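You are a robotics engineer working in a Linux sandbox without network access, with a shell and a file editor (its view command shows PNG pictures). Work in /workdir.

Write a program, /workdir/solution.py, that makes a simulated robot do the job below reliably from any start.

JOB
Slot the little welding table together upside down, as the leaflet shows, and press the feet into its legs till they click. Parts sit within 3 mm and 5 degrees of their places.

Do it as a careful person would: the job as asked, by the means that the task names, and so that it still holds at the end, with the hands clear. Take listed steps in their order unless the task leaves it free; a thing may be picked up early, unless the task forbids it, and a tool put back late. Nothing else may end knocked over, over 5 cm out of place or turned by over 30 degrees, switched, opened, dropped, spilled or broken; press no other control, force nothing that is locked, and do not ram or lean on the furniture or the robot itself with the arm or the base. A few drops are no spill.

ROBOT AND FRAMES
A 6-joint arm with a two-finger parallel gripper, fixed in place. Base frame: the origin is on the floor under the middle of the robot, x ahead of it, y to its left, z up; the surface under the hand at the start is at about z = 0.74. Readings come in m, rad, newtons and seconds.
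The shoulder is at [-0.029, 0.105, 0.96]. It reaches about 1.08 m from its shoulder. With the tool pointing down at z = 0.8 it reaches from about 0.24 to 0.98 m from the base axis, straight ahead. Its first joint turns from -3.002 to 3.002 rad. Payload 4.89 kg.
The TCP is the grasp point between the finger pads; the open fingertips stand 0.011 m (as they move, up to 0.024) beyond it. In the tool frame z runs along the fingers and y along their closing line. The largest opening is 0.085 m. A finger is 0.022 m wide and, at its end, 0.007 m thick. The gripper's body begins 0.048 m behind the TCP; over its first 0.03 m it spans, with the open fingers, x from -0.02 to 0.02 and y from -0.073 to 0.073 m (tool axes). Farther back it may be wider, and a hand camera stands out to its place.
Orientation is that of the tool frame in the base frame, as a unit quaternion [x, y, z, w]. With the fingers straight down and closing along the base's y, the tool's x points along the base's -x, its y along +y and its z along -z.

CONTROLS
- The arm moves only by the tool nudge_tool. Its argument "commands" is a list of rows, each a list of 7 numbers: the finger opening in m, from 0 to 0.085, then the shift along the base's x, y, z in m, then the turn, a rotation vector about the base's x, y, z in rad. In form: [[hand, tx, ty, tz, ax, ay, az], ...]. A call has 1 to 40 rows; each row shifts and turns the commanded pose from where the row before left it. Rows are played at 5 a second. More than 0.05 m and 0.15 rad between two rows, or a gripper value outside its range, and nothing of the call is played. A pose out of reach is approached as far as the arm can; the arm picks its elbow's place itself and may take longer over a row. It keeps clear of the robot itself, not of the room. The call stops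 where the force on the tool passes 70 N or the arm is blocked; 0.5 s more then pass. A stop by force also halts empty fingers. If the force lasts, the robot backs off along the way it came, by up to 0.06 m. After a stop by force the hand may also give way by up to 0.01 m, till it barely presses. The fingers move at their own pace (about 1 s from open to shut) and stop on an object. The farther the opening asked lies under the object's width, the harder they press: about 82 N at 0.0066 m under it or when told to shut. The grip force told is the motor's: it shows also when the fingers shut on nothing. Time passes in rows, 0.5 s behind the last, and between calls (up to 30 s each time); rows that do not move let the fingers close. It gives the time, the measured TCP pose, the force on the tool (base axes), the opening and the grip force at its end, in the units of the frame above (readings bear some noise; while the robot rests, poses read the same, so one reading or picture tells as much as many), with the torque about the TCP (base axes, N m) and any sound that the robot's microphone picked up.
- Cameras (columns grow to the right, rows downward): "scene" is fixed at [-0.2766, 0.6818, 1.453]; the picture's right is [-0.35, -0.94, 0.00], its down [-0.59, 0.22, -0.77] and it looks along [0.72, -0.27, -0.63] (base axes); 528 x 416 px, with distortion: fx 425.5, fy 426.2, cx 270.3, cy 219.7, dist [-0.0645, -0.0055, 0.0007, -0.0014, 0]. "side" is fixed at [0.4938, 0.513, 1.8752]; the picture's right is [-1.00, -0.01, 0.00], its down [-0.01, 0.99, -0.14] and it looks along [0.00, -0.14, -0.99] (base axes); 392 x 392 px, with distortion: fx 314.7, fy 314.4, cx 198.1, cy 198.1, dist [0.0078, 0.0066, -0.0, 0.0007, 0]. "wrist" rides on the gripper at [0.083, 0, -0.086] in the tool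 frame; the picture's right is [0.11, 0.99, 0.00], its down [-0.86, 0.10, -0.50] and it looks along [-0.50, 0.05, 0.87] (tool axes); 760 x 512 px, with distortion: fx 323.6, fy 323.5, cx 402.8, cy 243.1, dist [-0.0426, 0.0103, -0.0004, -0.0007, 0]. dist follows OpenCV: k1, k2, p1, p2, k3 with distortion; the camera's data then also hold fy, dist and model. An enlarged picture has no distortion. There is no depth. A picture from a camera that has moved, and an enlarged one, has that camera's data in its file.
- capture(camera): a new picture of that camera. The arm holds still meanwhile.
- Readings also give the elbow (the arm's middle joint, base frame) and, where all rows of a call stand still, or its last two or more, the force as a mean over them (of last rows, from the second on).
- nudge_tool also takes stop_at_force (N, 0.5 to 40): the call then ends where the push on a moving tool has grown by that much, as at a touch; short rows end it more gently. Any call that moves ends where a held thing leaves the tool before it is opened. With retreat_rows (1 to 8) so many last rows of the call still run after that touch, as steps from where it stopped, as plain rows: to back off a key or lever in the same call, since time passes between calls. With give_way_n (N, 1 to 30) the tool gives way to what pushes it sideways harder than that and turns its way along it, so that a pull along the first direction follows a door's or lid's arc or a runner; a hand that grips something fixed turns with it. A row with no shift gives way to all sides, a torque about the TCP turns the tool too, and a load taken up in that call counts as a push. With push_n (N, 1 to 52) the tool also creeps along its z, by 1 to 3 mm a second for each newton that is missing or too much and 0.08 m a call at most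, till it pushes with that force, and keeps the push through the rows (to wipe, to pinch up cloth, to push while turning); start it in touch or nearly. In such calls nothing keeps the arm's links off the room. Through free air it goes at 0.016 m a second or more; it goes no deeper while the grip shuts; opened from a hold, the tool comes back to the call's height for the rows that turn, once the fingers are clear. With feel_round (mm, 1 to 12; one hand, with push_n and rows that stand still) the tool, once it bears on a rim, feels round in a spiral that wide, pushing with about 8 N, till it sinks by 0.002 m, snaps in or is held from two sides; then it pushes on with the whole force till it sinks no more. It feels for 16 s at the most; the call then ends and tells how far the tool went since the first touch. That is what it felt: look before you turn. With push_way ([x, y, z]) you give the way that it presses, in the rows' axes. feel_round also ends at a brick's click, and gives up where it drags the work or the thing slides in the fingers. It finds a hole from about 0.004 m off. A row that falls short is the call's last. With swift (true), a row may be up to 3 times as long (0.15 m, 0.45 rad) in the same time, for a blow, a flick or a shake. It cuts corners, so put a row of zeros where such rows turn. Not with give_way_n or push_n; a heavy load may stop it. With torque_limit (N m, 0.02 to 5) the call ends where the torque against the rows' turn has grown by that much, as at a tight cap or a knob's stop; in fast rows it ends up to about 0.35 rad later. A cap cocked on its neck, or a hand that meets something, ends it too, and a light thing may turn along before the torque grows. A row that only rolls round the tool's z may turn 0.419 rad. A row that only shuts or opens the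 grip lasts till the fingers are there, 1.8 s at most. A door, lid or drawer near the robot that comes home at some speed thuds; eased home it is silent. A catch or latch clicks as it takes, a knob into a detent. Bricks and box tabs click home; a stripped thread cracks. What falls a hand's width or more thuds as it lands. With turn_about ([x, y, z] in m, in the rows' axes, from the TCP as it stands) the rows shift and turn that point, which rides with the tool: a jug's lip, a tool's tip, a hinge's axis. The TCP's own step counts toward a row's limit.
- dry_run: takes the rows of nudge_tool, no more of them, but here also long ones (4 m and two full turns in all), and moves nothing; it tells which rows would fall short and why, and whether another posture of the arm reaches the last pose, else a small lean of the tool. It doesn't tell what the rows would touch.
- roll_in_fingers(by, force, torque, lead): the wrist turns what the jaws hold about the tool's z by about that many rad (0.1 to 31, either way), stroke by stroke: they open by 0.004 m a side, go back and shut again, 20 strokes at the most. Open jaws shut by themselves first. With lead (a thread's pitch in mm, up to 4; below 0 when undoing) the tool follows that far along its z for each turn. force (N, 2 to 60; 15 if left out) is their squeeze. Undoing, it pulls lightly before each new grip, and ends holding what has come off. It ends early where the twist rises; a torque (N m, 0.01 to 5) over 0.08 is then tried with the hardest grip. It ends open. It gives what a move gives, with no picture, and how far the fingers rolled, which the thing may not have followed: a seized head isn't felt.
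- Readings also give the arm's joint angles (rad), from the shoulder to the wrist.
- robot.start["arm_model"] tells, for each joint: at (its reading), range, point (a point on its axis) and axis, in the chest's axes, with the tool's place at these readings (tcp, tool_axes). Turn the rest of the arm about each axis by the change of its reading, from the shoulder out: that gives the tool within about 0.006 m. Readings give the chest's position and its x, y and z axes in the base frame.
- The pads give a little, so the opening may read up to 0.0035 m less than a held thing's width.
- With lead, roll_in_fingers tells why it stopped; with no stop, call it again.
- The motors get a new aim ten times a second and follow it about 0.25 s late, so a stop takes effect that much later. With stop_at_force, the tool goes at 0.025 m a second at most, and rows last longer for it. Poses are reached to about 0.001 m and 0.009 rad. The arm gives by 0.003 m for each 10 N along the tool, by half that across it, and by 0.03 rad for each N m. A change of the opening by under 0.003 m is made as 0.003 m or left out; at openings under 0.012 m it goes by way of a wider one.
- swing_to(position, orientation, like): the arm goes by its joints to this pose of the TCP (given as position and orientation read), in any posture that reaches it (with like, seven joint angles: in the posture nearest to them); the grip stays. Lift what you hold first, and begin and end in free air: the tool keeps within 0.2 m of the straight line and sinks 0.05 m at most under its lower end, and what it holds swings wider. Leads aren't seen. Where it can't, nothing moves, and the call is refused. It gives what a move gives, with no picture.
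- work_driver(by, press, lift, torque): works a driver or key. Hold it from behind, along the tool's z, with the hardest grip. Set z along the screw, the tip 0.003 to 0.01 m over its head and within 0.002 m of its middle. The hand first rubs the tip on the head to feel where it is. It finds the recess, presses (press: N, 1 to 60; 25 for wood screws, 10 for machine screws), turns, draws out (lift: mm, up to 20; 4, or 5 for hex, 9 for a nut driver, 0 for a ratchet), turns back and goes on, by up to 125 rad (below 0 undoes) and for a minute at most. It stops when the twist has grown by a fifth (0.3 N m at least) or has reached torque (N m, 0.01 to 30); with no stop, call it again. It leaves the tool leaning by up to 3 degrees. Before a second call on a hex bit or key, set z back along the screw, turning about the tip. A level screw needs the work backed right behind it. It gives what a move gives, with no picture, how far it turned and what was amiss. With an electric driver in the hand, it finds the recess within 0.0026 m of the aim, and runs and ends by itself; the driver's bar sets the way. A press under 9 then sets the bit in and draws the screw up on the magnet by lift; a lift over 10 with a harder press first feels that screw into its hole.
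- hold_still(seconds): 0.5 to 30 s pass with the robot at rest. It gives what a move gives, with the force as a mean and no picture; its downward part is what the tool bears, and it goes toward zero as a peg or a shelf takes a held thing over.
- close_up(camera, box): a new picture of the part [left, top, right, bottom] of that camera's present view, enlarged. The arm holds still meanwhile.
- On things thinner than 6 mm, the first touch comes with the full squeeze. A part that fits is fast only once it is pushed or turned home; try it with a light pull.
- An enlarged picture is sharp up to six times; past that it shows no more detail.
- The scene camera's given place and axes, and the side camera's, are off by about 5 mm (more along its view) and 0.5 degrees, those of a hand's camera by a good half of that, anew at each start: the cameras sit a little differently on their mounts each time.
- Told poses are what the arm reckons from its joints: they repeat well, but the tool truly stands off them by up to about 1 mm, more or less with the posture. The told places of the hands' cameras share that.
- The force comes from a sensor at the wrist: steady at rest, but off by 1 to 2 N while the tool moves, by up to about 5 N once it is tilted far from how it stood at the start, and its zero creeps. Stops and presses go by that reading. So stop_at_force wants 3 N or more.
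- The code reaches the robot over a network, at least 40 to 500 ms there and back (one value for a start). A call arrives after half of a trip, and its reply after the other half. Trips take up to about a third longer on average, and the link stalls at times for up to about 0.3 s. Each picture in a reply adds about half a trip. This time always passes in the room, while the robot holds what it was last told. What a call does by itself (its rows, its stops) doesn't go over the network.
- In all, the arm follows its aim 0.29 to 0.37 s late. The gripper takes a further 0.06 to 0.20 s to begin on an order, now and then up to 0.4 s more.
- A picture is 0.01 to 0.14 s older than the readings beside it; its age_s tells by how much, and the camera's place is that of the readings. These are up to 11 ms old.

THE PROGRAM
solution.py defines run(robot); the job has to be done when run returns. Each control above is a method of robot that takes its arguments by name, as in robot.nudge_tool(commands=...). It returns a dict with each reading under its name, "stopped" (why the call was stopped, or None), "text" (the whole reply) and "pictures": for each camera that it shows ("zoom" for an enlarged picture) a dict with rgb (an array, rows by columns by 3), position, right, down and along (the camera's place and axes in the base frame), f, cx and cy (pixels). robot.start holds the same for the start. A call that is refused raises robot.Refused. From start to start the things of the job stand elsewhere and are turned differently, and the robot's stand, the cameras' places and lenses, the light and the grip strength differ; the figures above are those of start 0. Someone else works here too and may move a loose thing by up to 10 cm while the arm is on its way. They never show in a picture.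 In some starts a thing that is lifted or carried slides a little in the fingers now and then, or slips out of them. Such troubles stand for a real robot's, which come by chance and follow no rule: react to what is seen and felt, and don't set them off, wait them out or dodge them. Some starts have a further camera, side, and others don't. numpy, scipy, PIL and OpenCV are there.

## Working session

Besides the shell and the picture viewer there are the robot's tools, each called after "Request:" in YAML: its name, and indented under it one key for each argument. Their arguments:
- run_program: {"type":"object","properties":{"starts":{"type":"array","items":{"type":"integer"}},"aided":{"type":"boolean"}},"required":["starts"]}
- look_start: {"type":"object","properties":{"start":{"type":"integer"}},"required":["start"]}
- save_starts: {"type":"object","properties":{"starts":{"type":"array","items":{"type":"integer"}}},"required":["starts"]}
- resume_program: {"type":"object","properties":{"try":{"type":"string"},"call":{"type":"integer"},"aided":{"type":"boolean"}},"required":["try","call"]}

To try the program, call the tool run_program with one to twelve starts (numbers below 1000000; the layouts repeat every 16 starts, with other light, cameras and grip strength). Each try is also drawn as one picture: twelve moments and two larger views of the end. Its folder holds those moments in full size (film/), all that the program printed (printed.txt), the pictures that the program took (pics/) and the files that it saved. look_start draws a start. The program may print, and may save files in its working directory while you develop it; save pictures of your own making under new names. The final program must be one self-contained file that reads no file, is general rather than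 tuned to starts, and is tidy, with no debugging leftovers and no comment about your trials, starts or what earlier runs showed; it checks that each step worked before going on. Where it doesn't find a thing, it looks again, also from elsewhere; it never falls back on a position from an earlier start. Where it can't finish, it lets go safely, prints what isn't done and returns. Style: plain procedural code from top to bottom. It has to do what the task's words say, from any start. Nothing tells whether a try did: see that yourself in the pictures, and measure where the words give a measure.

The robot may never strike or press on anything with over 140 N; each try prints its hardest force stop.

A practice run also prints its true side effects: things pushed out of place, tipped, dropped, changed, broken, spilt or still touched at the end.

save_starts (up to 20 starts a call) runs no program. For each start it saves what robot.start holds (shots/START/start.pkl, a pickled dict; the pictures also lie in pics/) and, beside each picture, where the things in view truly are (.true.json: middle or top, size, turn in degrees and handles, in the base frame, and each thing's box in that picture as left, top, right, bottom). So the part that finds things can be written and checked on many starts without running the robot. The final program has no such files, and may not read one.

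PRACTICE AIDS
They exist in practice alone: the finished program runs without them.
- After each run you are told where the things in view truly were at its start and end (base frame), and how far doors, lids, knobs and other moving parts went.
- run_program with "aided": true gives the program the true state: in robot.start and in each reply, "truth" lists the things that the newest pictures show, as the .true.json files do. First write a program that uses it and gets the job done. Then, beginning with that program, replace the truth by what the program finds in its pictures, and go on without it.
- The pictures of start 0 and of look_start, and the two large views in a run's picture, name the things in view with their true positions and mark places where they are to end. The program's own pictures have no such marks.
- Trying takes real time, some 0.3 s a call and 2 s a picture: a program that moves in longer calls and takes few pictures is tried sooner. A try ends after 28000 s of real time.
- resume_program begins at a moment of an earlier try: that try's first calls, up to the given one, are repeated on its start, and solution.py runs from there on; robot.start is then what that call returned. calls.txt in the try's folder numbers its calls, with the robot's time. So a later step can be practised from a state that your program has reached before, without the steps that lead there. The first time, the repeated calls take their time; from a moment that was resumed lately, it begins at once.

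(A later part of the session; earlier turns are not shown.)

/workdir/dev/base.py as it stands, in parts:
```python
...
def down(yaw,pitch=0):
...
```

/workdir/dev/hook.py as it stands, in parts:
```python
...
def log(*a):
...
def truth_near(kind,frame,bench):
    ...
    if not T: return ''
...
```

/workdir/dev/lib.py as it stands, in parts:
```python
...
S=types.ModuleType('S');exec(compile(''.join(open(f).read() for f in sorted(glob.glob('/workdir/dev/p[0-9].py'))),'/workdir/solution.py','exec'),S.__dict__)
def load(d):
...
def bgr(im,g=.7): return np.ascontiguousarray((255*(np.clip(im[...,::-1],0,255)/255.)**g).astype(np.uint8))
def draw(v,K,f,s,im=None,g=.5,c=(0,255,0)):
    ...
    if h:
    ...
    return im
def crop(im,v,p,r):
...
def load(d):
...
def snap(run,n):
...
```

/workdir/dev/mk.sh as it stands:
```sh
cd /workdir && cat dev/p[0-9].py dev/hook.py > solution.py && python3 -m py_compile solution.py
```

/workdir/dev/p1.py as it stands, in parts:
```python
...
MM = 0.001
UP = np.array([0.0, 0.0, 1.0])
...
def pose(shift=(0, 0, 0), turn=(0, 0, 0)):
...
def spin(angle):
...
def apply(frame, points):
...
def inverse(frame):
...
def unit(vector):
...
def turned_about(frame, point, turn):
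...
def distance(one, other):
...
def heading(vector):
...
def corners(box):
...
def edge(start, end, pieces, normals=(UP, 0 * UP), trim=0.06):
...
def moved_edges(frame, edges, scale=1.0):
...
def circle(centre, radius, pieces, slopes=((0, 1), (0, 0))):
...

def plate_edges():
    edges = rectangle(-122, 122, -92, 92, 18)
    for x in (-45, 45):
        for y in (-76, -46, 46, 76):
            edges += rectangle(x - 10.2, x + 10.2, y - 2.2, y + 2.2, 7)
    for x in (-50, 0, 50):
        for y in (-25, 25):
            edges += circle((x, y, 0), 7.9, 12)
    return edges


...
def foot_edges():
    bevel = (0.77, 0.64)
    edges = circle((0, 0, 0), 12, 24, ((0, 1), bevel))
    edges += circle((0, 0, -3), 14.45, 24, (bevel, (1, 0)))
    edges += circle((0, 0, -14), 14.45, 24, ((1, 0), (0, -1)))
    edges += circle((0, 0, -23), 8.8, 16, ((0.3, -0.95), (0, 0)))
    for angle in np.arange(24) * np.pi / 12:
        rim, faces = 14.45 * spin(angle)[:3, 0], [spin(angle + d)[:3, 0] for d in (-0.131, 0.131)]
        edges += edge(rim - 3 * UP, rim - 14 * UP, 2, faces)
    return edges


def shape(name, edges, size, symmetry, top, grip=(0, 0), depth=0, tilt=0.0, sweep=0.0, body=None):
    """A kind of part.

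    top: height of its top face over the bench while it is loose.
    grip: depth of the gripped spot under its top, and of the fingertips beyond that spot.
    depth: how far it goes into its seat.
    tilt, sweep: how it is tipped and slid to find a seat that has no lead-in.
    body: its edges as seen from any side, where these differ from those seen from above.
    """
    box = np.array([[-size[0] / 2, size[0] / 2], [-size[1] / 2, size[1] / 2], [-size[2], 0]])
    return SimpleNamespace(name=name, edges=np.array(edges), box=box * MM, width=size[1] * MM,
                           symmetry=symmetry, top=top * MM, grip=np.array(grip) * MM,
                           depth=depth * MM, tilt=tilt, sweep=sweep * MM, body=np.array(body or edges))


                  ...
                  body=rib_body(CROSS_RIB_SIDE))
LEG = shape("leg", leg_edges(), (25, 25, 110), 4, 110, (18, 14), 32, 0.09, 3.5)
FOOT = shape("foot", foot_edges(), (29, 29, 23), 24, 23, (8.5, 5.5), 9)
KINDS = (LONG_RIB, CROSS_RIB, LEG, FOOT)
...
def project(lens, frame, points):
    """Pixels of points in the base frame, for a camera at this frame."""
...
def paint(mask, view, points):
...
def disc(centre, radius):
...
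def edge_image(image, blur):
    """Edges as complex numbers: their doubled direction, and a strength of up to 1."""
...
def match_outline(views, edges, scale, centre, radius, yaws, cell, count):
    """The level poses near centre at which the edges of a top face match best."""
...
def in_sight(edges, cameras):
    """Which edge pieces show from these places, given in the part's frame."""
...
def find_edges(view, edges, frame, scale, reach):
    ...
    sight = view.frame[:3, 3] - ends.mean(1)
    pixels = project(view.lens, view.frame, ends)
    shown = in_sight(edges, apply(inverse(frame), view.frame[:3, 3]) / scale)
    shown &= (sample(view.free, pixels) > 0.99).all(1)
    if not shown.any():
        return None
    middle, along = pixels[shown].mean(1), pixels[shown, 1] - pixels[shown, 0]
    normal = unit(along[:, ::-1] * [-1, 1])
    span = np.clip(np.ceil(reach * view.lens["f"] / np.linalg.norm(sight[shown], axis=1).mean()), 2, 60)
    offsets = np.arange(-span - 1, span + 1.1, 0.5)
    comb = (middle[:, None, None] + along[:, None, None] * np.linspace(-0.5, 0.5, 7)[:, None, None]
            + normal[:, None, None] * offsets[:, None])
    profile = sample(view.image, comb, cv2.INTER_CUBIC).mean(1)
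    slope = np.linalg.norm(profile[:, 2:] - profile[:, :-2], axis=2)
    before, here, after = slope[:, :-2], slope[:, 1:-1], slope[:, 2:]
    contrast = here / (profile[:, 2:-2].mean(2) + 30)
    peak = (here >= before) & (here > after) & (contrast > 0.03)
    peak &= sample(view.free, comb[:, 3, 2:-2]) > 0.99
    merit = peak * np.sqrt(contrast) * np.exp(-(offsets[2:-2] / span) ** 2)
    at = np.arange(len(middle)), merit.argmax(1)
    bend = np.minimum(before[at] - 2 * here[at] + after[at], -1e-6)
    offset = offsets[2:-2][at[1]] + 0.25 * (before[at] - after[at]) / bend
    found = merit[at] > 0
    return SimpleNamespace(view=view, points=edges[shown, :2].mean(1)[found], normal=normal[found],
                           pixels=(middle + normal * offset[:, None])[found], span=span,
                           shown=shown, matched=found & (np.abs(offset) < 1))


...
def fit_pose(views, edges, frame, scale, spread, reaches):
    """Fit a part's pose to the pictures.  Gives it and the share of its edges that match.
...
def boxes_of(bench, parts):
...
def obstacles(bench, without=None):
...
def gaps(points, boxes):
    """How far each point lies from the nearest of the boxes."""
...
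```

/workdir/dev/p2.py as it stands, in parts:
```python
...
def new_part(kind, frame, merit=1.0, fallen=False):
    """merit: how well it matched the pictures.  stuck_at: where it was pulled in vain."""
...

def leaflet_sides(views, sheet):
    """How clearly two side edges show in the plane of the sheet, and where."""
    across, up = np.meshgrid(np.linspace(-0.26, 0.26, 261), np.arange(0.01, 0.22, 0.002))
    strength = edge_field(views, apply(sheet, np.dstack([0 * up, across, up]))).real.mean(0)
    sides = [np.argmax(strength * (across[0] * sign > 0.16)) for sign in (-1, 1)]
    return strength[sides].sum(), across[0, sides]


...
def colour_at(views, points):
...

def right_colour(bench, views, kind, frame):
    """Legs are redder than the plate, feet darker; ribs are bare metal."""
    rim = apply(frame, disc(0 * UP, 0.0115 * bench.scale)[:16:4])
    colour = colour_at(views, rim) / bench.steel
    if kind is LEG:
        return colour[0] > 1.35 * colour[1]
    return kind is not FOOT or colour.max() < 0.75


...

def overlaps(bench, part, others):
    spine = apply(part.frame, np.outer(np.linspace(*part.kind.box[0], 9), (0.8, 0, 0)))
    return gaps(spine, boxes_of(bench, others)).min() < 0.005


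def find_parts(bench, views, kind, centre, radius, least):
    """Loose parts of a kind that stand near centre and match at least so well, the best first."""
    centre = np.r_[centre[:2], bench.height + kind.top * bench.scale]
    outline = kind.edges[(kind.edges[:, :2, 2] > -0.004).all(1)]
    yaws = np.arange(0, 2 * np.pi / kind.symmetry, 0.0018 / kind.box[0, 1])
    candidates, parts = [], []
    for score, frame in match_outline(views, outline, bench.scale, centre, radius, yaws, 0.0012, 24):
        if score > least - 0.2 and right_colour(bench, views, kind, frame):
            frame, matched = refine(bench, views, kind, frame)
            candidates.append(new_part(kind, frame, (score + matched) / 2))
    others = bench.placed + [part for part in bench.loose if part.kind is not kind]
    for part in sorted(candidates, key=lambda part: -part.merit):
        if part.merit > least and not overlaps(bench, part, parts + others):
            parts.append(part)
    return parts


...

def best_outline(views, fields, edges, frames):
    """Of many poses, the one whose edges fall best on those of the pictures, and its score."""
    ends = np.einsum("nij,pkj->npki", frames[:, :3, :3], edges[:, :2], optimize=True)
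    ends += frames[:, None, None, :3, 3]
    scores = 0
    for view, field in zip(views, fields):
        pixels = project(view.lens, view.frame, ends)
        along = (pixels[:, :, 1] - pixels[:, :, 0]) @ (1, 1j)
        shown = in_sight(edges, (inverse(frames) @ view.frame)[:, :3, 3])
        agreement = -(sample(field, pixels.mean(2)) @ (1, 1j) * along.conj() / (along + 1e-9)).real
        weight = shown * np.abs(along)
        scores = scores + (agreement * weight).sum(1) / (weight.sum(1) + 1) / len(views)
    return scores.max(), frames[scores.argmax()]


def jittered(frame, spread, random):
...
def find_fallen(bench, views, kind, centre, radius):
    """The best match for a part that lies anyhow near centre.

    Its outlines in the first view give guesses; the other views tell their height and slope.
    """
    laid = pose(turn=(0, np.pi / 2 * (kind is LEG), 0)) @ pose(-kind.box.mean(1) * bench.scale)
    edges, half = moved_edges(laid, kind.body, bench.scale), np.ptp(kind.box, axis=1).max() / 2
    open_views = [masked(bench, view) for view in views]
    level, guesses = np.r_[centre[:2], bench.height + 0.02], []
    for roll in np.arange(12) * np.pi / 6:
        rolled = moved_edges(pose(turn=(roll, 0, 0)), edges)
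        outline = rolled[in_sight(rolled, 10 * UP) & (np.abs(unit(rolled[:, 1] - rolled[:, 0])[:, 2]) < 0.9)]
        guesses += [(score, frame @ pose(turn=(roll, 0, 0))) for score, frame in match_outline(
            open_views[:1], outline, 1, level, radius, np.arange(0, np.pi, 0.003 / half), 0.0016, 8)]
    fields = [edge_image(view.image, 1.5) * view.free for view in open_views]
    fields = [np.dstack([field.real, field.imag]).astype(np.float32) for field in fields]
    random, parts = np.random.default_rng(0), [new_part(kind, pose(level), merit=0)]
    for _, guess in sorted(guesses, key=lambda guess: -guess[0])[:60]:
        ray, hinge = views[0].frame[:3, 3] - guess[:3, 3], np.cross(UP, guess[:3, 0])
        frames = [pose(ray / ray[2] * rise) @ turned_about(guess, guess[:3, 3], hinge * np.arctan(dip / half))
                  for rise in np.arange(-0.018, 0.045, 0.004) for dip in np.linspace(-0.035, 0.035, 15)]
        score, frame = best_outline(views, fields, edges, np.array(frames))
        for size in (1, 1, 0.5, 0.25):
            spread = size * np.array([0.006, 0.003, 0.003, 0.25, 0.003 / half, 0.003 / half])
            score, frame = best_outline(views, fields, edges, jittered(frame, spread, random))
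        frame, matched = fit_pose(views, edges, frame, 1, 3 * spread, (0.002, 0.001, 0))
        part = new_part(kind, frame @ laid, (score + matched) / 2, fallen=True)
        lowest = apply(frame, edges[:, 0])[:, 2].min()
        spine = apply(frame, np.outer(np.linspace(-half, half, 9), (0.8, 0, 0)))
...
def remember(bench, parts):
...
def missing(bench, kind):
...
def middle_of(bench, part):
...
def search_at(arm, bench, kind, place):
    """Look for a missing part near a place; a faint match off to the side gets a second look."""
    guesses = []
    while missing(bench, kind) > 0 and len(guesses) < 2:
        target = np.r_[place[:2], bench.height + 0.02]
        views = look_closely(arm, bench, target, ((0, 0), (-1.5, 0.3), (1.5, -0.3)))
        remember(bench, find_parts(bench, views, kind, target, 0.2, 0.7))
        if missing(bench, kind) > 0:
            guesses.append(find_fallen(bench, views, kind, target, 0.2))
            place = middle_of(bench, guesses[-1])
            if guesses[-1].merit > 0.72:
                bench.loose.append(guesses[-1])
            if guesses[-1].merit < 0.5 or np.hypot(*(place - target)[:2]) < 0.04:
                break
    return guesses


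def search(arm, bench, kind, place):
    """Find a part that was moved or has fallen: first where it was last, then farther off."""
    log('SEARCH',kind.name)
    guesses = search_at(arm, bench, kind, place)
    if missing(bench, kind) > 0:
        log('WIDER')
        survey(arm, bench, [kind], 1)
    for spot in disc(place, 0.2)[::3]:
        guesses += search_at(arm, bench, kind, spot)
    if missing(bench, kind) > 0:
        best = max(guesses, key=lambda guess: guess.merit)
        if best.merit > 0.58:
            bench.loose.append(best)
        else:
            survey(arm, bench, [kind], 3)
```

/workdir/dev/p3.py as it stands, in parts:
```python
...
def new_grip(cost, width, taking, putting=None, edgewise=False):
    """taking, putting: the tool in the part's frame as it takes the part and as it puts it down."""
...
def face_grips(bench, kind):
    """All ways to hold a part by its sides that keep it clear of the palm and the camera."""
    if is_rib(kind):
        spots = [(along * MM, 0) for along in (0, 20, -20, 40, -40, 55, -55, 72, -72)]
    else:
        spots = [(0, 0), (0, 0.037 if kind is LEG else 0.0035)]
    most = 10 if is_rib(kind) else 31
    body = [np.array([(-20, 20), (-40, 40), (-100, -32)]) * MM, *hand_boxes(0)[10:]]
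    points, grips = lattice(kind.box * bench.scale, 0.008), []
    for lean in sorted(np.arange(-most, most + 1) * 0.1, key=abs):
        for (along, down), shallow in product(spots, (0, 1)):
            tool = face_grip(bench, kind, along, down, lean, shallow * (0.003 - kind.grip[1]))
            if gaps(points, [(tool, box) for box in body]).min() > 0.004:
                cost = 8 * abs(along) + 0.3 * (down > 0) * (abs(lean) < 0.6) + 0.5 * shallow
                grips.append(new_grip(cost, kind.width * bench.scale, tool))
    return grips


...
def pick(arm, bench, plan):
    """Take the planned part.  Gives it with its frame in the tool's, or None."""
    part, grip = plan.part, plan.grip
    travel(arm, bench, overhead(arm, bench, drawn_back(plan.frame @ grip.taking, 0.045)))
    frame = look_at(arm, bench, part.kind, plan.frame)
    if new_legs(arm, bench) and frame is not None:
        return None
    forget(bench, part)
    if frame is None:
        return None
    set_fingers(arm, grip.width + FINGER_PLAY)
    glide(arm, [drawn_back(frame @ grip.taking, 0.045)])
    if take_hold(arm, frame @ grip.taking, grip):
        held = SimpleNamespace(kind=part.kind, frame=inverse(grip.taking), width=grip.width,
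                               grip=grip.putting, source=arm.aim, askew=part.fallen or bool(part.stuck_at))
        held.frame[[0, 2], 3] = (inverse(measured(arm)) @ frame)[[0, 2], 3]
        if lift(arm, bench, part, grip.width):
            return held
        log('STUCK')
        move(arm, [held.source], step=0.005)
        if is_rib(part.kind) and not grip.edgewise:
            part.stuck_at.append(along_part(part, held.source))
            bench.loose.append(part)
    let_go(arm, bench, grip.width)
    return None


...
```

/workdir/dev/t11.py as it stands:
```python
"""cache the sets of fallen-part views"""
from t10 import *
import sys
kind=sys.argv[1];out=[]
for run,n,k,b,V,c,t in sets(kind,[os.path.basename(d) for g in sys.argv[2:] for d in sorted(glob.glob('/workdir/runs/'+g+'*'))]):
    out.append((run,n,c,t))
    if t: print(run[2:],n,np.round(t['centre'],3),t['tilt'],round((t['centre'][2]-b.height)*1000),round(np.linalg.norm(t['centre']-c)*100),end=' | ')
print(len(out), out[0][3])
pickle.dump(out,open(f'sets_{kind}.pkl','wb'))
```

View /workdir/dev/foot.png

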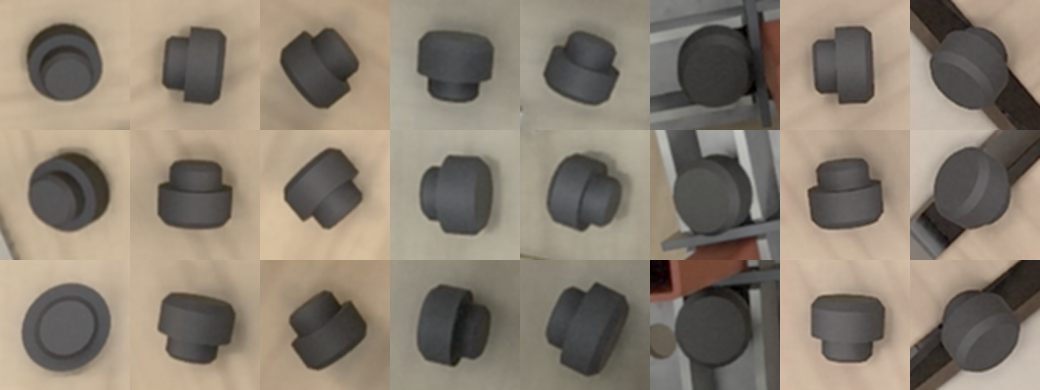

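```bash
cd /workdir/dev; cat > ed.py <<'E'
def rep(f,a,b,n=1):
    s=open('/workdir/dev/'+f).read();assert s.count(a)==n,(f,s.count(a),a[:60]);open('/workdir/dev/'+f,'w').write(s.replace(a,b))
def fn(f,name,new):
    import re
    s=open('/workdir/dev/'+f).read();m=re.search(r'^def '+name+r'\(.*?(?=\n\n\n|\Z)',s,re.S|re.M);assert m,name
    open('/workdir/dev/'+f,'w').write(s[:m.start()]+new.strip('\n')+(s[m.end():] if new.strip() else s[m.end()+3:])+('' if s[m.end():] else '\n'))
E
python3 - <<'E'
from ed import *
rep('p1.py','''def shape(name,''','''def foot_body():
    """The outline of a foot from any side.  Its profile's corners are split into fine facets."""
    profile = np.array([(0, 0), (12, 0), (14.45, -3), (14.45, -14), (10.3, -14), (10.3, -21), (8.8, -23), (0, -23)])
    slopes = -heading(np.diff(profile, axis=0).T) % (2 * np.pi)
    edges = circle((0, 0, -21), 10.3, 12, ((0, -1), (0, 0)))
    for (radius, z), start, end in zip(profile[1:], slopes, slopes[1:]):
        stops = np.linspace(start, end, max(0, int((end - start) / 0.44) + 2))
        for pair in zip(stops, stops[1:]):
            edges += circle((0, 0, z), radius, 24, [(np.sin(slope), np.cos(slope)) for slope in pair])
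    return edges + cylinder(14.45, -3, -14) + cylinder(10.3, -15, -21)


def shape(name,''')
rep('p1.py','''    for angle in np.arange(24) * np.pi / 12:
        rim, faces = 14.45 * spin(angle)[:3, 0], [spin(angle + d)[:3, 0] for d in (-0.131, 0.131)]
        edges += edge(rim - 3 * UP, rim - 14 * UP, 2, faces)
    return edges
''','''    return edges + cylinder(14.45, -3, -14)
''')
rep('p1.py','''def plate_edges():''','''def cylinder(radius, top, bottom):
    edges = []
    for angle in np.arange(24) * np.pi / 12:
        rim, faces = radius * spin(angle)[:3, 0], [spin(angle + d)[:3, 0] for d in (-0.131, 0.131)]
        edges += edge(rim + top * UP, rim + bottom * UP, 2, faces)
    return edges


def plate_edges():''')
rep('p1.py','(8.5, 5.5), 9)','(8.5, 5.5), 9, body=foot_body())')
fn('p2.py','right_colour','''
def right_colour(bench, kind, colours):
    """Legs are redder than the plate, feet darker; ribs are bare metal."""
    colours = colours / bench.steel
    if kind is LEG:
        return colours[..., 0] > 1.35 * colours[..., 1]
    return colours.max(-1) < (0.75 if kind is FOOT else np.inf)
''')
rep('p2.py','''        if score > least - 0.2 and right_colour(bench, views, kind, frame):''','''        colour = colour_at(views, apply(frame, disc(0 * UP, 0.0115 * bench.scale)[:16:4]))
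        if score > least - 0.2 and right_colour(bench, kind, colour):''')
fn('p2.py','overlaps','''
def overlaps(bench, part, others):
    half = 0.9 * max(part.kind.box[0, 1] - 0.015, 0)
    spine = apply(part.frame, np.linspace((-half, 0, -0.01), (half, 0, -0.01), 9))
    return gaps(spine, boxes_of(bench, others)).min() < 0.005
''')
fn('p2.py','masked','''
def masked(bench, view, kind):
    """The view with other colours left out, and the leaflet and the known parts played down."""
    known = np.zeros(view.free.shape, np.uint8)
    for frame, box in boxes_of(bench, bench.loose + bench.placed) + bench.leaflet:
        paint(known, view, apply(frame, corners(box + (-MM, MM))))
    likely = cv2.morphologyEx(np.uint8(right_colour(bench, kind, view.image)), cv2.MORPH_OPEN, np.ones((7, 7)))
    weight = cv2.dilate(likely, np.ones((11, 11))) * (1 - np.float32(0.4) * known)
    return SimpleNamespace(**{**vars(view), "free": view.free * weight})
''')
rep('p2.py','masked(bench, view) for','masked(bench, view, kind) for')
E
cat > t13.py <<'E'
from lib import *
import time
kindname=sys.argv[1];sets=pickle.load(open(f'sets_{kindname}.pkl','rb'));out=[];ims=[];seen=set();t0=time.time();neg=0
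for run,n,c,t in sets:
    if t:
        key=tuple(np.round(t['centre'],2))
        if np.linalg.norm(t['centre']-c)>.15 or key in seen: continue
        seen.add(key)
    else:
        neg+=1
        if neg>5: continue
    arm,b,views=snap(run,n-6);V=views(n-5,n)
    if not hasattr(b,'leaflet'): b.leaflet=b.fixtures[1:2]
    kind=[k for k in S.KINDS if kindname in k.name and (not t or k.name in t['name'])][0]
    p=S.find_fallen(b,V,kind,c,.2);m=S.middle_of(b,p);tilt=np.degrees(np.arccos(np.clip(p.frame[2,2],-1,1)))
    if t:
        e=np.linalg.norm(t['centre']-m)*1000;dt=abs(tilt-t['tilt']);dt=min(dt,abs(180-tilt-t['tilt'])) if kind is S.LEG else dt
        bad=e>3 or dt>8 or p.merit<.72
        out.append(f"{p.merit:.2f}"+(f"[{run[1:3]}_{run[9:]}#{n} e{e:.0f} t{t['tilt']}/{tilt:.0f}]" if bad else ''))
        if bad: ims.append(np.vstack([cv2.resize(crop(draw(v,N(edges=kind.body),p.frame,b.scale),v,np.array(t['centre']),np.ptp(kind.box,axis=1).max()*.6+.01),(120,120),interpolation=cv2.INTER_AREA) for v in V]))
    else: out.append(f'-{p.merit:.2f}')
print(' '.join(out),round((time.time()-t0)/len(out)),'s each')
if ims: cv2.imwrite(f'/workdir/dev/{kindname}.png',np.hstack(ims[:8]))
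E
python3 t13.py foot
```

```text
0.90 0.64[19_1#471 e2 t90/33] 0.78 0.86 0.71[19_1#567 e2 t90/89] -0.74 -0.42 -0.72 -0.82 0.86 0.78 0.53[19_2#414 e1 t15/21] -0.46 0.60[19_2#486 e1 t12/14] 0.61[19_2#613 e0 t13/12] 0.64[19_2#943 e1 t14/12] 0.65[19_2#1057 e96 t13/18] 0.59[19_6#463 e2 t0/17] 0.82[19_6#504 e2 t180/172] 0.85 0.86 0.38[19_6#962 e75 t44/71] 21 s each
```

```bash
cd /workdir/dev; python3 - <<'E'
from ed import *
rep('t13.py',"""    else: out.append(f'-{p.merit:.2f}')""","""    else: out.append(f'-{p.merit:.2f}')
    if (not t or e>10) and p.merit>.55: ims.append(np.vstack([cv2.resize(crop(draw(v,N(edges=kind.body),p.frame,b.scale,c=(255,255,0)),v,m,np.ptp(kind.box,axis=1).max()*.6+.01),(120,120),interpolation=cv2.INTER_AREA) for v in V]))""")
rep('t13.py',"if bad: ims","if bad and e<=10: ims")
rep('t13.py',"ims[:8]","ims[:12]")
E
python3 t13.py foot >/dev/null
```

```text
(no output)
```

View /workdir/dev/foot.png

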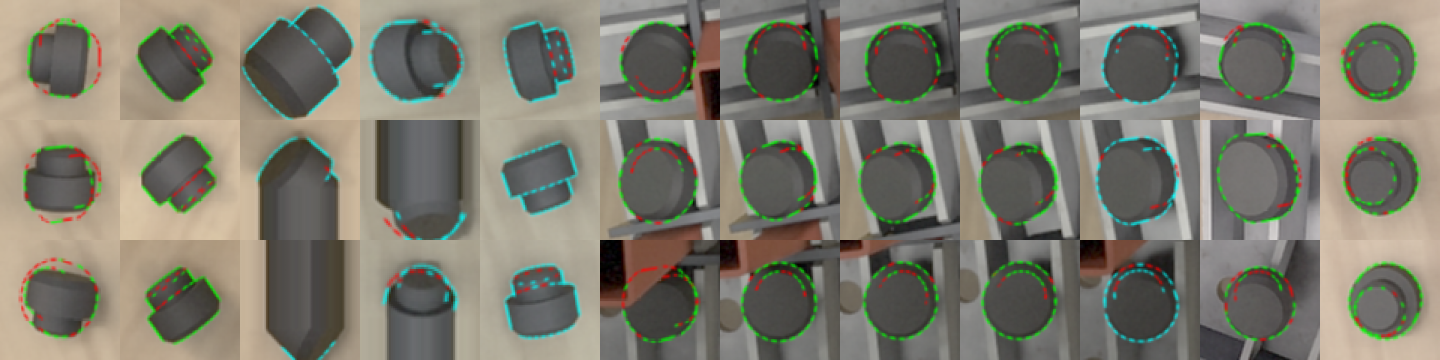

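```bash
cd /workdir/dev; python3 - <<'E'
from ed import *
rep('p1.py','edges = circle((0, 0, -21), 10.3, 12,','edges = circle((0, 0, -21), 10.3, 8,')
rep('p1.py','''            edges += circle((0, 0, z), radius, 24, [(np.sin(slope), np.cos(slope)) for slope in pair])''','''            faces = [(np.sin(slope), np.cos(slope)) for slope in pair]
            edges += circle((0, 0, z), radius, 24 if radius > 11 else 8, faces)''')
rep('p2.py','''hinge * np.arctan(dip / half))
                  for rise in np.arange(-0.018, 0.045, 0.004) for dip in np.linspace(-0.035, 0.035, 15)]''','''hinge * dip)
                  for rise in np.arange(-0.018, 0.045, 0.004) for dip in dips]''')
rep('p2.py','''    for _, guess in sorted(guesses''','''    dips = np.arctan(np.linspace(-0.035, 0.035, 15) / max(half, 0.055))
    for _, guess in sorted(guesses''')
rep('p1.py','''    span = np.clip(np.ceil(reach * view.lens["f"] / np.linalg.norm(sight[shown], axis=1).mean()), 2, 60)
''','''    sharpness = view.lens["f"] / np.linalg.norm(sight[shown], axis=1).mean()
    span = np.clip(np.ceil(max(reach, 0.0005) * sharpness), 2, 60)
''')
rep('p1.py','matched=found & (np.abs(offset) < 1))','matched=found & (np.abs(offset) < span / 2))')
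rep('p1.py','sharpness','density',2)
E
python3 t13.py foot & (python3 t11.py leg 01 >/dev/null; python3 t13.py leg); wait
```

```text
-0.28 -0.00 0.92 -0.26 -0.00 0.33[15_9#305 e102 t0/107] 0.82 -0.25 0.61[18_0#30 e14 t89/101] 0.86 0.89 0.96 0.30[19_13#305 e16 t0/58] 0.29[19_13#401 e36 t0/122] 0.91 0.89 0.87 0.83 15 s each
0.95 0.64[19_1#471 e3 t90/160] 0.92 0.88 0.75 -0.76 -0.43 -0.67 -0.79 0.83 0.75[19_10#1085 e4 t90/28] 0.55[19_2#414 e1 t15/20] -0.36 0.61[19_2#486 e1 t12/14] 0.63[19_2#613 e1 t13/12] 0.57[19_2#943 e3 t14/47] 0.70[19_2#1057 e97 t13/17] 0.61[19_6#463 e1 t0/13] 0.89 0.86 0.82 0.57[19_6#962 e6 t44/151] 22 s each
```

```bash
cd /workdir/dev; python3 - <<'E'
from ed import *
fn('p2.py','find_fallen','''
def lying_outlines(view, edges, centre, radius):
    """The level poses near centre, rolled anyhow about x, in which a part's outline matches best."""
    yaws, guesses = np.arange(0, np.pi, 0.003 / edges[:, :2, 0].max()), []
    for roll in np.arange(12) * np.pi / 6:
        rolled = moved_edges(pose(turn=(roll, 0, 0)), edges)
        outline = rolled[in_sight(rolled, 10 * UP) & (np.abs(unit(rolled[:, 1] - rolled[:, 0])[:, 2]) < 0.9)]
        guesses += [(score, frame @ pose(turn=(roll, 0, 0)))
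                    for score, frame in match_outline([view], outline, 1, centre, radius, yaws, 0.0016, 8)]
    return [frame for _, frame in sorted(guesses, key=lambda guess: -guess[0])[:60]]


def find_fallen(bench, views, kind, centre, radius):
    """The best match for a part that lies anyhow near centre.

    Its outlines in the first view give guesses; the other views tell their height and slope.
    The best of them is then tried in all other attitudes.
    """
    def fitted(frames):
        score, frame = best_outline(views, fields, edges, np.array(frames))
        for size in (1, 1, 0.5, 0.25):
            score, frame = best_outline(views, fields, edges, jittered(frame, size * spread, random))
        frame, matched = fit_pose(views, edges, frame, 1, spread, (0.002, 0.001, 0))
        spine = apply(frame, np.outer(np.linspace(-half, half, 9), (0.8, 0, 0)))
        possible = (apply(frame, edges[:, 0])[:, 2].min() > bench.height - 0.004
                    and np.median(gaps(spine, obstacles(bench))) > 0.0008)
        return new_part(kind, frame @ laid, possible * (score + matched) / 2, fallen=True)

    laid = pose(turn=(0, np.pi / 2 * (kind is LEG), 0)) @ pose(-kind.box.mean(1) * bench.scale)
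    edges, half = moved_edges(laid, kind.body, bench.scale), np.ptp(kind.box, axis=1).max() / 2
    spread = np.array([0.002 + 0.04 * half, 0.0025, 0.0025, 0.25, 0.003 / half, 0.003 / half])
    dips = np.arctan(np.linspace(-0.035, 0.035, 15) / max(half, 0.055))
    open_views = [masked(bench, view, kind) for view in views]
    fields = [edge_image(view.image, 1.5) * view.free for view in open_views]
    fields = [np.dstack([field.real, field.imag]).astype(np.float32) for field in fields]
    random, parts = np.random.default_rng(0), [new_part(kind, pose(centre), merit=0)]
    for guess in lying_outlines(open_views[0], edges, centre, radius):
        ray, hinge = views[0].frame[:3, 3] - guess[:3, 3], np.cross(UP, guess[:3, 0])
        parts.append(fitted([pose(ray / ray[2] * rise) @ turned_about(guess, guess[:3, 3], hinge * dip)
                             for rise in np.arange(-0.018, 0.045, 0.004) for dip in dips]))
    best = best_of(parts)
    if best.merit > 0.4:
        parts += [fitted([best.frame @ inverse(laid) @ pose(turn=turn)])
                  for turn in Rotation.create_group("I").as_rotvec()]
    best = best_of(parts);log('FALLEN' if best.merit>.6 else 'fallen',best.merit,truth_near(kind,best.frame,bench))
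    return best_of(parts)
''')
rep('p2.py','''def leaflet_sides(''','''def best_of(parts):
    return max(parts, key=lambda part: part.merit)


def leaflet_sides(''')
E
python3 t13.py foot & (python3 t11.py rib 01 >/dev/null; sed -i 's/kind=\[k for k in S.KINDS if kindname in k.name and/kind=[k for k in S.KINDS if kindname in k.name and S.missing(b,k)>=0 and/' t13.py; python3 t13.py rib); wait
```

```text
0.94 0.80 0.92 -0.33 -0.26 0.90 -0.40 -0.42 0.44[15_7#258 e262 t0/27] 0.87 0.88 25 s each
Still running in the background as job /tmp/bash_jobs.1000/2551078634d2 (pid 4766).
```

```bash
tail -1 /tmp/bash_jobs.1000/2551078634d2/stdout; cat /tmp/bash_jobs.1000/2551078634d2/stderr | tail -3
```

```text
0.94 0.84 0.91 0.90 0.74 -0.77 -0.46 -0.70 -0.80 0.86 0.75[19_10#1085 e4 t90/27] 0.59[19_2#414 e1 t15/20] -0.37 0.63[19_2#486 e1 t12/14] 0.63[19_2#613 e1 t13/5] 0.65[19_2#943 e1 t14/12] 0.66[19_2#1057 e1 t13/15] 0.67[19_6#463 e1 t0/5] 0.93 0.85 0.86 0.60[19_6#962 e4 t44/57] 38 s each
```

```bash
cd /workdir/dev; python3 - <<'E'
from ed import *
fn('p2.py','best_outline','''
def best_outline(views, fields, edges, frames):
    """Of many poses, the one whose edges fall best on those of the pictures, and its score."""
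    scores = 0
    for view, field in zip(views, fields):
        owner, piece = np.nonzero(in_sight(edges, (inverse(frames) @ view.frame)[:, :3, 3]))
        ends = edges[piece, :2] @ frames[owner, :3, :3].swapaxes(1, 2) + frames[owner, None, :3, 3]
        pixels = project(view.lens, view.frame, ends)
        along = (pixels[:, 1] - pixels[:, 0]) @ (1, 1j) + 1e-9
        column, row = np.clip(pixels.mean(1) + 0.5, 0, np.flip(field.shape) - 1).astype(int).T
        agreement = -(field[row, column] * along.conj() / along).real
        total, length = (np.bincount(owner, np.abs(along) * share, len(frames)) for share in (agreement, 1))
        scores = scores + total / (length + 1) / len(views)
    return scores.max(), frames[scores.argmax()]
''')
rep('p2.py','''    fields = [np.dstack([field.real, field.imag]).astype(np.float32) for field in fields]
''','')
rep('p2.py','''def find_parts(bench, views, kind, centre, radius, least):
    """Loose parts of a kind that stand near centre and match at least so well, the best first."""
    centre = np.r_[centre[:2], bench.height + kind.top * bench.scale]''','''def find_parts(bench, views, kind, centre, radius, least, rise=0.0):
    """Loose parts of a kind that stand near centre and match at least so well, the best first."""
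    centre = np.r_[centre[:2], bench.height + (kind.top + rise) * bench.scale]''')
rep('p2.py','new_part(kind, frame, (score + matched) / 2))','new_part(kind, frame, (score + matched) / 2, fallen=rise > 0))')
rep('p2.py','''        remember(bench, find_parts(bench, views, kind, target, 0.2, 0.7))
        if missing''','''        for rise in (0, 0.007, 0.04)[:3 if kind is LEG else 1]:
            if missing(bench, kind) > 0:
                remember(bench, find_parts(bench, views, kind, target, 0.2, 0.7, rise))
        if missing''')
rep('p2.py','''        best = max(guesses, key=lambda guess: guess.merit)
        if best.merit > 0.58:
            bench.loose.append(best)''','''        if best_of(guesses).merit > kind.likeness - 0.13:
            bench.loose.append(best_of(guesses))''')
rep('p2.py','guesses[-1].merit > 0.72','guesses[-1].merit > kind.likeness')
rep('p1.py','''def shape(name, edges, size, symmetry, top, grip=(0, 0), depth=0, tilt=0.0, sweep=0.0, body=None):''','''def shape(name, edges, size, symmetry, top, grip=(0, 0), depth=0, tilt=0.0, sweep=0.0, body=None, likeness=0.72):''')
rep('p1.py','''seen from above.
    """''','''seen from above.
    likeness: the match with the pictures that leaves no doubt about a fallen one.
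    """''')
rep('p1.py','''sweep=sweep * MM, body=np.array(body or edges))''','''sweep=sweep * MM,
                           body=np.array(body or edges), likeness=likeness)''')
rep('p1.py','body=foot_body())','body=foot_body(), likeness=0.62)')
rep('p1.py','32, 0.09, 3.5)','32, 0.09, 3.5, likeness=0.62)')
rep('p3.py','''                grips.append(new_grip(cost, kind.width * bench.scale, tool))''','''                putting = pose((-along * (abs(along) > 0.06), 0, 0)) @ tool
                grips.append(new_grip(cost, kind.width * bench.scale, tool, putting))''')
rep('p3.py','''        held = SimpleNamespace(kind=part.kind, frame=inverse(grip.taking), width=grip.width,
                               grip=grip.putting, source=arm.aim, askew=part.fallen or bool(part.stuck_at))''','''        held = SimpleNamespace(kind=part.kind, frame=inverse(grip.taking), width=grip.width, grip=grip.putting,
                               source=arm.aim, askew=part.fallen or distance(grip.taking, grip.putting) > MM)''')
E
sh mk.sh; cat res.py x4.py; python3 t13.py foot
```

```text
"""build a solution.py that resumes with the bench of an earlier run: res.py RUN script.py"""
import sys,pickle,glob,base64,zlib
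D=pickle.load(open(f'/workdir/runs/{sys.argv[1]}/dbg.pkl','rb'))
st={k:v for k,v in D['start'].items() if k not in('truth','text')}
st['pictures']={c:{k:v for k,v in p.items() if k!='rgb'} for c,p in st['pictures'].items()}
if len(sys.argv)>3: D['bench']=pickle.loads(D['snaps'][int(sys.argv[3])])
blob=base64.b64encode(zlib.compress(pickle.dumps((st,D['err'],D['bench'])))).decode()
src=''.join(open(f).read() for f in sorted(glob.glob('/workdir/dev/p[0-9].py')))
src+=f'''
def restore(robot):
    import pickle,base64,zlib
    st,err,b=pickle.loads(zlib.decompress(base64.b64decode({blob!r})))
    st['pictures']['wrist']['rgb']=np.zeros((512,760,3),np.uint8)
    now=robot.hold_still(seconds=.5);robot.start=st;arm=connect(robot);arm.reading=now;arm.aim=measured(arm);arm.mount_error=err
    arm.opening=max(0,now['grip_width']-.009) if now['finger_force']>5 else min(.085,now['grip_width'])
    bench=SimpleNamespace(**b);_X['bench']=bench;_X['arm']=arm
    for p in bench.loose+bench.placed: p.kind=[k for k in KINDS if k.name==p.kind.name][0]
    return arm,bench
'''+open(sys.argv[2]).read()+open('/workdir/dev/hook.py').read()
open('/workdir/solution.py','w').write(src)
def run(robot):
    arm,bench=restore(robot)
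    if not hasattr(bench,'slots'):
        bench.leaflet=bench.fixtures[1:2];bench.slots=[f for f,b in bench.fixtures[2::3]];bench.spots=[f[:3,3] for f in bench.slots]+[p.frame[:3,3] for p in bench.loose]
        for f,b in bench.fixtures[2::3]: b[2,1]=-.039*bench.scale
    kind=KINDS[len(bench.placed)//4]
    p=arm.aim[:3,3].copy()
    for _ in range(1):
        fill_seat(arm,bench,seats(bench,kind)[len(bench.placed)%4])
    photograph(arm);final_check(bench)
0.94 0.83 0.91 0.90 0.76 -0.77 -0.39 -0.68 -0.82 0.88 0.76[19_10#1085 e4 t90/27] 0.55[19_2#414 e3 t15/44] -0.31 0.65[19_2#486 e1 t12/16] 0.66[19_2#613 e1 t13/13] 0.67[19_2#943 e1 t14/11] 0.70[19_2#1057 e97 t13/15] 0.64[19_6#463 e1 t0/2] 0.93 0.86 0.86 0.62[19_6#962 e6 t44/151] 13 s each
```

Request:
run_program:
  starts: [14]
  aided: true

```text
start 14: the program ran to its end; ended at 1179 s after 518 calls; force stops 0; side effects: none; picture: runs/020_start14/film.png
truly, at the start (base frame, m): long rib middle [0.373, 0.548, 0.767], turned -57.0 degrees; cross rib middle [0.704, 0.14, 0.771], turned -57.0 degrees; table leg middle [0.42, 0.756, 0.796], turned -33.0 degrees; long rib middle [0.406, 0.569, 0.767], turned -57.0 degrees; cross rib middle [0.725, 0.107, 0.771], turned -57.0 degrees; table leg middle [0.594, 0.647, 0.796], turned -37.0 degrees; long rib middle [0.438, 0.59, 0.767], turned -57.0 degrees; cross rib middle [0.741, 0.071, 0.771], turned -57.0 degrees; table leg middle [0.527, 0.613, 0.796], turned -46.0 degrees; long rib middle [0.47, 0.61, 0.767], turned -57.0 degrees; cross rib middle [0.768, 0.031, 0.771], turned -68.0 degrees; table leg middle [0.598, 0.593, 0.796], turned -79.0 degrees; rubber foot middle [0.75, 0.258, 0.754], turned -19.0 degrees; rubber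 foot middle [1.011, 0.164, 0.754], turned -133.0 degrees; rubber foot middle [0.688, -0.05, 0.754], turned -132.0 degrees; rubber foot middle [0.88, -0.034, 0.754], turned -11.0 degrees
truly, at the end (base frame, m): long rib middle [0.579, 0.312, 0.762], turned -96.0 degrees; cross rib middle [0.631, 0.38, 0.766], turned -97.0 degrees; table leg middle [0.575, 0.401, 0.803], turned -96.0 degrees; long rib middle [0.55, 0.315, 0.762], turned -96.0 degrees; cross rib middle [0.634, 0.408, 0.766], turned -96.0 degrees; table leg middle [0.556, 0.227, 0.803], turned -96.0 degrees; long rib middle [0.667, 0.302, 0.762], turned -97.0 degrees; cross rib middle [0.615, 0.234, 0.766], turned -97.0 degrees; table leg middle [0.691, 0.388, 0.803], turned -96.0 degrees; long rib middle [0.696, 0.299, 0.762], turned -96.0 degrees; cross rib middle [0.612, 0.206, 0.766], turned -97.0 degrees; table leg middle [0.671, 0.214, 0.803], turned -96.0 degrees; rubber foot middle [0.556, 0.227, 0.859], turned -15.0 degrees; rubber foot middle [0.671, 0.214, 0.859], turned -137.0 degrees; rubber foot middle [0.575, 0.401, 0.859], turned -115.0 degrees; rubber foot middle [0.691, 0.388, 0.859], turned -24.0 degrees
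```

```bash
cd /workdir; python3 dev/sm.py 020 900; grep -n "STUCK" runs/020_start14/log.txt | head -3; cat dev/lg.sh; awk '/STUCK/{f=1} f&&c++<34' runs/020_start14/log.txt | sed 's/  */ /g' | cut -c1-130
```

```text
020_start14 plans 32 grip 68.3 clicks 4 | #140 STUCK | #206 plan cro 0.9 0.0 -69 | #221 STUCK | #228 plan cro 0.9 0.0 69 | #230 look cro 0.0 -2.5 -0.2 0.1 | #232 look cro 0.0 0.0 -0.1 0.0 | #234 look cro 0.2 1.4 -0.6 0.1 | #235 SEARCH cross rib | #241 FALLEN 0.84  0.3 -0.6 1. 4.  | #241 DRAG -18.66 -7.2 0.  | #249 SEARCH cross rib | #255 FALLEN 0.89  0.9 0.6 -0.8 4.  | #255 DRAG -18.66 -7.2 0.  | #263 SEARCH cross rib | #269 FALLEN 0.84 -1.4 0.3 1.6 4.  | #269 DRAG -18.66 -7.2 0.  | #277 SEARCH cross rib | #283 FALLEN 0.86 -1.8 -0.2 -1.3 4.  | #295 REGRIP 1.19 | #389 hand leg 0.64 x-2.3 z-5.2 p-39 T1.7 -0.2 5.5 0.0 | #394 pushed leg 24.643 | #418  row 10: left the tool| #418 LOST foot 0.12 | #423 SEARCH foot | #496 NEWLEG 0.54 0.23 0.85 0.65 | #517 DONE | #518 FINAL 1.5 1.4 0.9 0. 
172:STUCK
271:STUCK
# log lines of calls A..B
awk -v a=$2 -v b=$3 '/^  #/{n=substr($1,2)+0} n>=a&&n<=b' /workdir/runs/$1/log.txt | tr -s ' ' | tr -d ',' | cut -c1-${4:-140}
STUCK
 #141 316.9 1 [0.7688, 0.0322, 0.7898] [-0.8, 0.3, 0.6] [-0.08, -0.09, 0.0] 0.0036 64.6 
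 #142 317.9 1 [0.7688, 0.0322, 0.7897] [-0.3, 0.5, 0.4] [-0.12, -0.05, -0.02] 0.0036 64.1 
 #143 319.9 3 [0.7688, 0.0322, 0.7897] [0.2, 0.0, 0.5] [0.01, 0.01, 0.02] 0.0149 0.0 
 #144 321.5 4 [0.7688, 0.032, 0.8335] [0.5, 0.3, -0.7] [-0.05, 0.06, 0.0] 0.0149 0.0 
 #145 323.1 4 [0.769, 0.0321, 0.9133] [0.2, 0.6, -0.2] [-0.08, 0.02, 0.0] 0.0149 0.1 
 #146 325.5 3 [0.769, 0.0321, 0.9132] [0.4, 0.4, -0.1] [-0.05, 0.04, -0.01] 0.0852 0.2 
PLAN cross rib [ 1.97 705.04 140.24 785.92 0. 0. ]
 #147 328.2 9 [0.7049, 0.1401, 0.9133] [0.4, -0.5, 0.2] [0.06, 0.02, 0.0] 0.0852 0.0 
 #148 picture
look 1.0 [ 0.25 0.15 -0. ]
 #149 picture
 #150 331.8 3 [0.7049, 0.14, 0.9133] [0.4, -0.3, 0.1] [0.05, 0.04, 0.0] 0.0144 0.0 
 #151 333.4 4 [0.7049, 0.1402, 0.8341] [-0.1, 0.3, 0.0] [-0.04, -0.03, 0.01] 0.0144 0.1 
 #152 337.1 14 [0.7054, 0.14, 0.79] [0.5, -0.4, 0.6] [0.04, 0.03, 0.02] 0.0144 0.0 
 #153 339.1 3 [0.7052, 0.14, 0.79] [-0.7, -0.2, 1.0] [0.11, -0.02, 0.05] 0.0036 64.5 
 #154 341.7 9 [0.705, 0.1403, 0.8294] [0.4, 0.2, -2.1] [-0.04, 0.04, -0.02] 0.0036 64.1 
 #155 345.8 16 [0.6331, 0.3791, 0.8551] [0.4, -1.1, -1.5] [0.16, 0.04, 0.02] 0.0036 65.2 
 #156 348.2 3 [0.6329, 0.3793, 0.8252] [0.0, 0.0, -1.3] [0.0, -0.02, 0.01] 0.0036 64.1 
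 #157 picture
inhand 1.3286 [0.17 0.63 0. ] [0. 0. 0.17] T [0.4 0.1 0.5 0. ]
 #158 349.9 3 [0.6332, 0.3803, 0.8239] [0.0, -0.5, -1.6] [0.06, -0.03, 0.01] 0.0036 64.3 
 #159 355.8 25 [0.6329, 0.3799, 0.7851] [-0.4, -0.4, -0.4] [0.02, -0.07, 0.01] 0.0036 64.8 stopped in row 25: F r 
pushed 0 0 -0.6695
 #160 356.8 1 [0.6329, 0.3798, 0.7851] [-0.8, -0.8, 5.2] [0.02, 0.52, 0.09] 0.0036 64.9 
 #161 358.6 3 [0.6329, 0.3806, 0.7837] [0.5, -0.7, 0.5] [0.11, 0.04, 0.02] 0.0149 0.1 
 #162 360.2 4 [0.6324, 0.3804, 0.8289] [0.7, -0.1, 0.0] [0.02, 0.08, -0.01] 0.0149 0.1 
 #163 361.8 4 [0.6327, 0.3804, 0.913] [0.4, 0.2, -0.3] [-0.02, 0.04, 0.01] 0.0149 0.0 
 #164 364.1 3 [0.6328, 0.3805, 0.9129] [0.4, -0.3, -0.4] [0.04, 0.02, 0.0] 0.0847 0.0 
 #165 picture
look 0.8 [-0.28 -0.34 -0.25]
 #166 picture
PLAN cross rib [ 1.96 725.94 107.81 785.77 0. 0. ]
 #167 369.0 16 [0.7263, 0.1077, 0.9125] [0.0, 0.1, -0.4] [-0.02, -0.01, -0.01] 0.0847 0.1 
```

```bash
cd /workdir; sh dev/lg.sh 020_start14 211 227 105; echo; sh dev/lg.sh 020_start14 244 246 105;  sh dev/lg.sh 020_start14 258 260 105; sh dev/lg.sh 020_start14 283 293 105
```

```text
 #211 455.6 4 [0.8333 0.0576 0.8408] [-0.1 -0.4 0.5] [0.06 -0.03 -0.01] 0.0144 0.0 
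 #212 459.2 14 [0.8336 0.0574 0.7961] [-0.2 -0.2 -0.1] [0.02 -0.05 0.02] 0.0144 0.1 
 #213 461.2 3 [0.8336 0.0581 0.7962] [-1.0 2.0 -0.1] [0.05 0.0 0.15] 0.0041 64.3 
 #214 462.6 3 [0.8329 0.0581 0.7967] [10.2 3.0 -9.4] [-0.21 0.5 0.01] 0.0036 64.1 
 #215 464.0 3 [0.8317 0.0574 0.7981] [15.0 4.6 -16.4] [-0.25 0.33 0.02] 0.0036 64.8 
 #216 465.4 3 [0.8304 0.0573 0.7997] [17.0 2.7 -23.3] [0.04 0.0 0.01] 0.0036 64.2 
 #217 466.8 3 [0.8293 0.0564 0.8017] [20.9 4.7 -30.1] [-0.1 -0.11 -0.03] 0.0036 63.9 
 #218 468.2 3 [0.8277 0.0559 0.804] [24.3 6.0 -34.2] [-0.03 -0.39 -0.03] 0.0036 64.2 
 #219 469.6 3 [0.8201 0.0575 0.8218] [-0.3 10.4 -7.6] [0.46 -0.7 0.91] 0.0041 64.4 
 #220 471.0 3 [0.8172 0.0557 0.8274] [0.3 9.7 -6.8] [0.42 -0.69 0.91] 0.0041 64.2 
 #221 473.6 9 [0.8091 0.0529 0.8478] [-1.2 3.8 4.3] [-0.28 0.51 0.61] 0.0041 64.2 stopped in row 9: F ro 
STUCK
 #222 476.6 11 [0.8276 0.0604 0.8081] [-2.3 5.1 24.8] [0.19 -0.41 0.51] 0.0041 64.1 
 #223 477.6 1 [0.8273 0.0604 0.8081] [3.8 4.7 4.9] [0.21 -0.62 0.5] 0.0041 64.6 
 #224 480.1 3 [0.8265 0.0614 0.8079] [0.0 -0.3 -0.3] [0.05 -0.01 0.01] 0.0149 0.1 
 #225 481.7 4 [0.8256 0.0582 0.85] [-0.5 -0.2 -0.3] [0.03 -0.09 -0.01] 0.0149 0.1 
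 #226 483.3 4 [0.8254 0.0583 0.9109] [0.0 -0.1 -0.4] [0.02 -0.02 -0.01] 0.0149 0.1 
 #227 484.7 3 [0.8334 0.0575 0.9129] [0.2 -0.1 -0.3] [-0.01 0.0 0.0] 0.0149 0.2 

 #244 546.5 36 [0.7602 0.0342 0.8149] [0.1 -0.7 1.2] [0.04 0.04 0.01] 0.0 57.5 stopped in row 24: F r 
 #245 547.8 2 [0.7602 0.0339 0.8147] [-2.4 -1.3 7.9] [0.11 -0.05 0.01] 0.0 58.0 
 #246 550.0 7 [0.7422 0.028 0.8134] [2.2 0.8 5.2] [0.08 -0.03 0.01] 0.0 54.3 
 #258 602.5 36 [0.7611 0.0352 0.8149] [-0.8 -0.1 1.1] [0.0 -0.03 0.01] 0.0 58.2 stopped in row 23: F r 
 #259 603.8 2 [0.7611 0.035 0.8147] [-2.7 -0.3 7.4] [0.01 -0.04 0.02] 0.0 57.4 
 #260 606.0 7 [0.743 0.0286 0.8133] [2.7 0.9 4.5] [0.04 -0.02 0.01] 0.0 54.4 
 #283 picture
FALLEN 0.8683 [-1.8 -0.2 -1.3 4. ]
PLAN cross rib [ 1.95 761.46 34.48 791.8 0. 0. ]
 #284 707.7 23 [0.7606 0.0345 0.9134] [-0.1 0.2 -0.1] [-0.02 -0.03 0.01] 0.0847 0.0 
 #285 picture
look 1.0 [-0.04 -0.11 -0.04]
 #286 picture
 #287 711.0 3 [0.7606 0.0345 0.9134] [0.1 -0.1 -0.2] [0.02 0.01 0.01] 0.0149 0.1 
 #288 712.6 4 [0.7599 0.0348 0.8407] [0.3 0.1 -1.0] [-0.02 0.01 0.01] 0.0149 0.1 
 #289 716.2 14 [0.76 0.0347 0.7946] [-0.1 0.4 -0.1] [-0.08 -0.05 0.02] 0.0149 0.0 
 #290 718.2 3 [0.7601 0.0344 0.7947] [1.6 -0.8 0.1] [-0.16 0.0 0.12] 0.0041 64.3 
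 #291 720.7 8 [0.76 0.0347 0.8352] [0.0 0.0 -1.9] [-0.01 -0.01 0.01] 0.0036 64.6 
 #292 724.5 15 [0.61 0.2061 0.8536] [0.1 -0.5 -2.2] [0.07 -0.02 0.02] 0.0036 64.8 
 #293 726.9 3 [0.61 0.2064 0.8234] [-0.1 -0.1 -1.9] [0.02 -0.05 0.02] 0.0036 64.2 
```

```bash
cd /workdir/dev; cat > t12.py <<'E'
from lib import *
arm,b,views=snap('020_start14',206);ims=[]
for n in (207,237,279):
    v=views(n,n+1)[0];t=min([t for t in v.truth if 'cross' in t['name']],key=lambda t:t['centre'][1]);print(n,t)
    ims.append(cv2.resize(bgr(v.lens['rgb'],.7),(450,303),interpolation=cv2.INTER_AREA))
cv2.imwrite('foot.png',np.hstack(ims))
E
python3 t12.py
```

```text
207 {'name': 'cross rib', 'centre': [0.768, 0.031, 0.771], 'size': [0.004, 0.169, 0.031], 'yaw': -68.0, 'tilt': 0, 'foot_top_z': [0.755, 0.786]}
237 {'name': 'cross rib', 'centre': [0.761, 0.035, 0.775], 'size': [0.004, 0.169, 0.031], 'yaw': -62.0, 'tilt': 4, 'foot_top_z': [0.753, 0.796]}
279 {'name': 'cross rib', 'centre': [0.761, 0.034, 0.775], 'size': [0.004, 0.169, 0.031], 'yaw': -62.0, 'tilt': 4, 'foot_top_z': [0.753, 0.796]}
```

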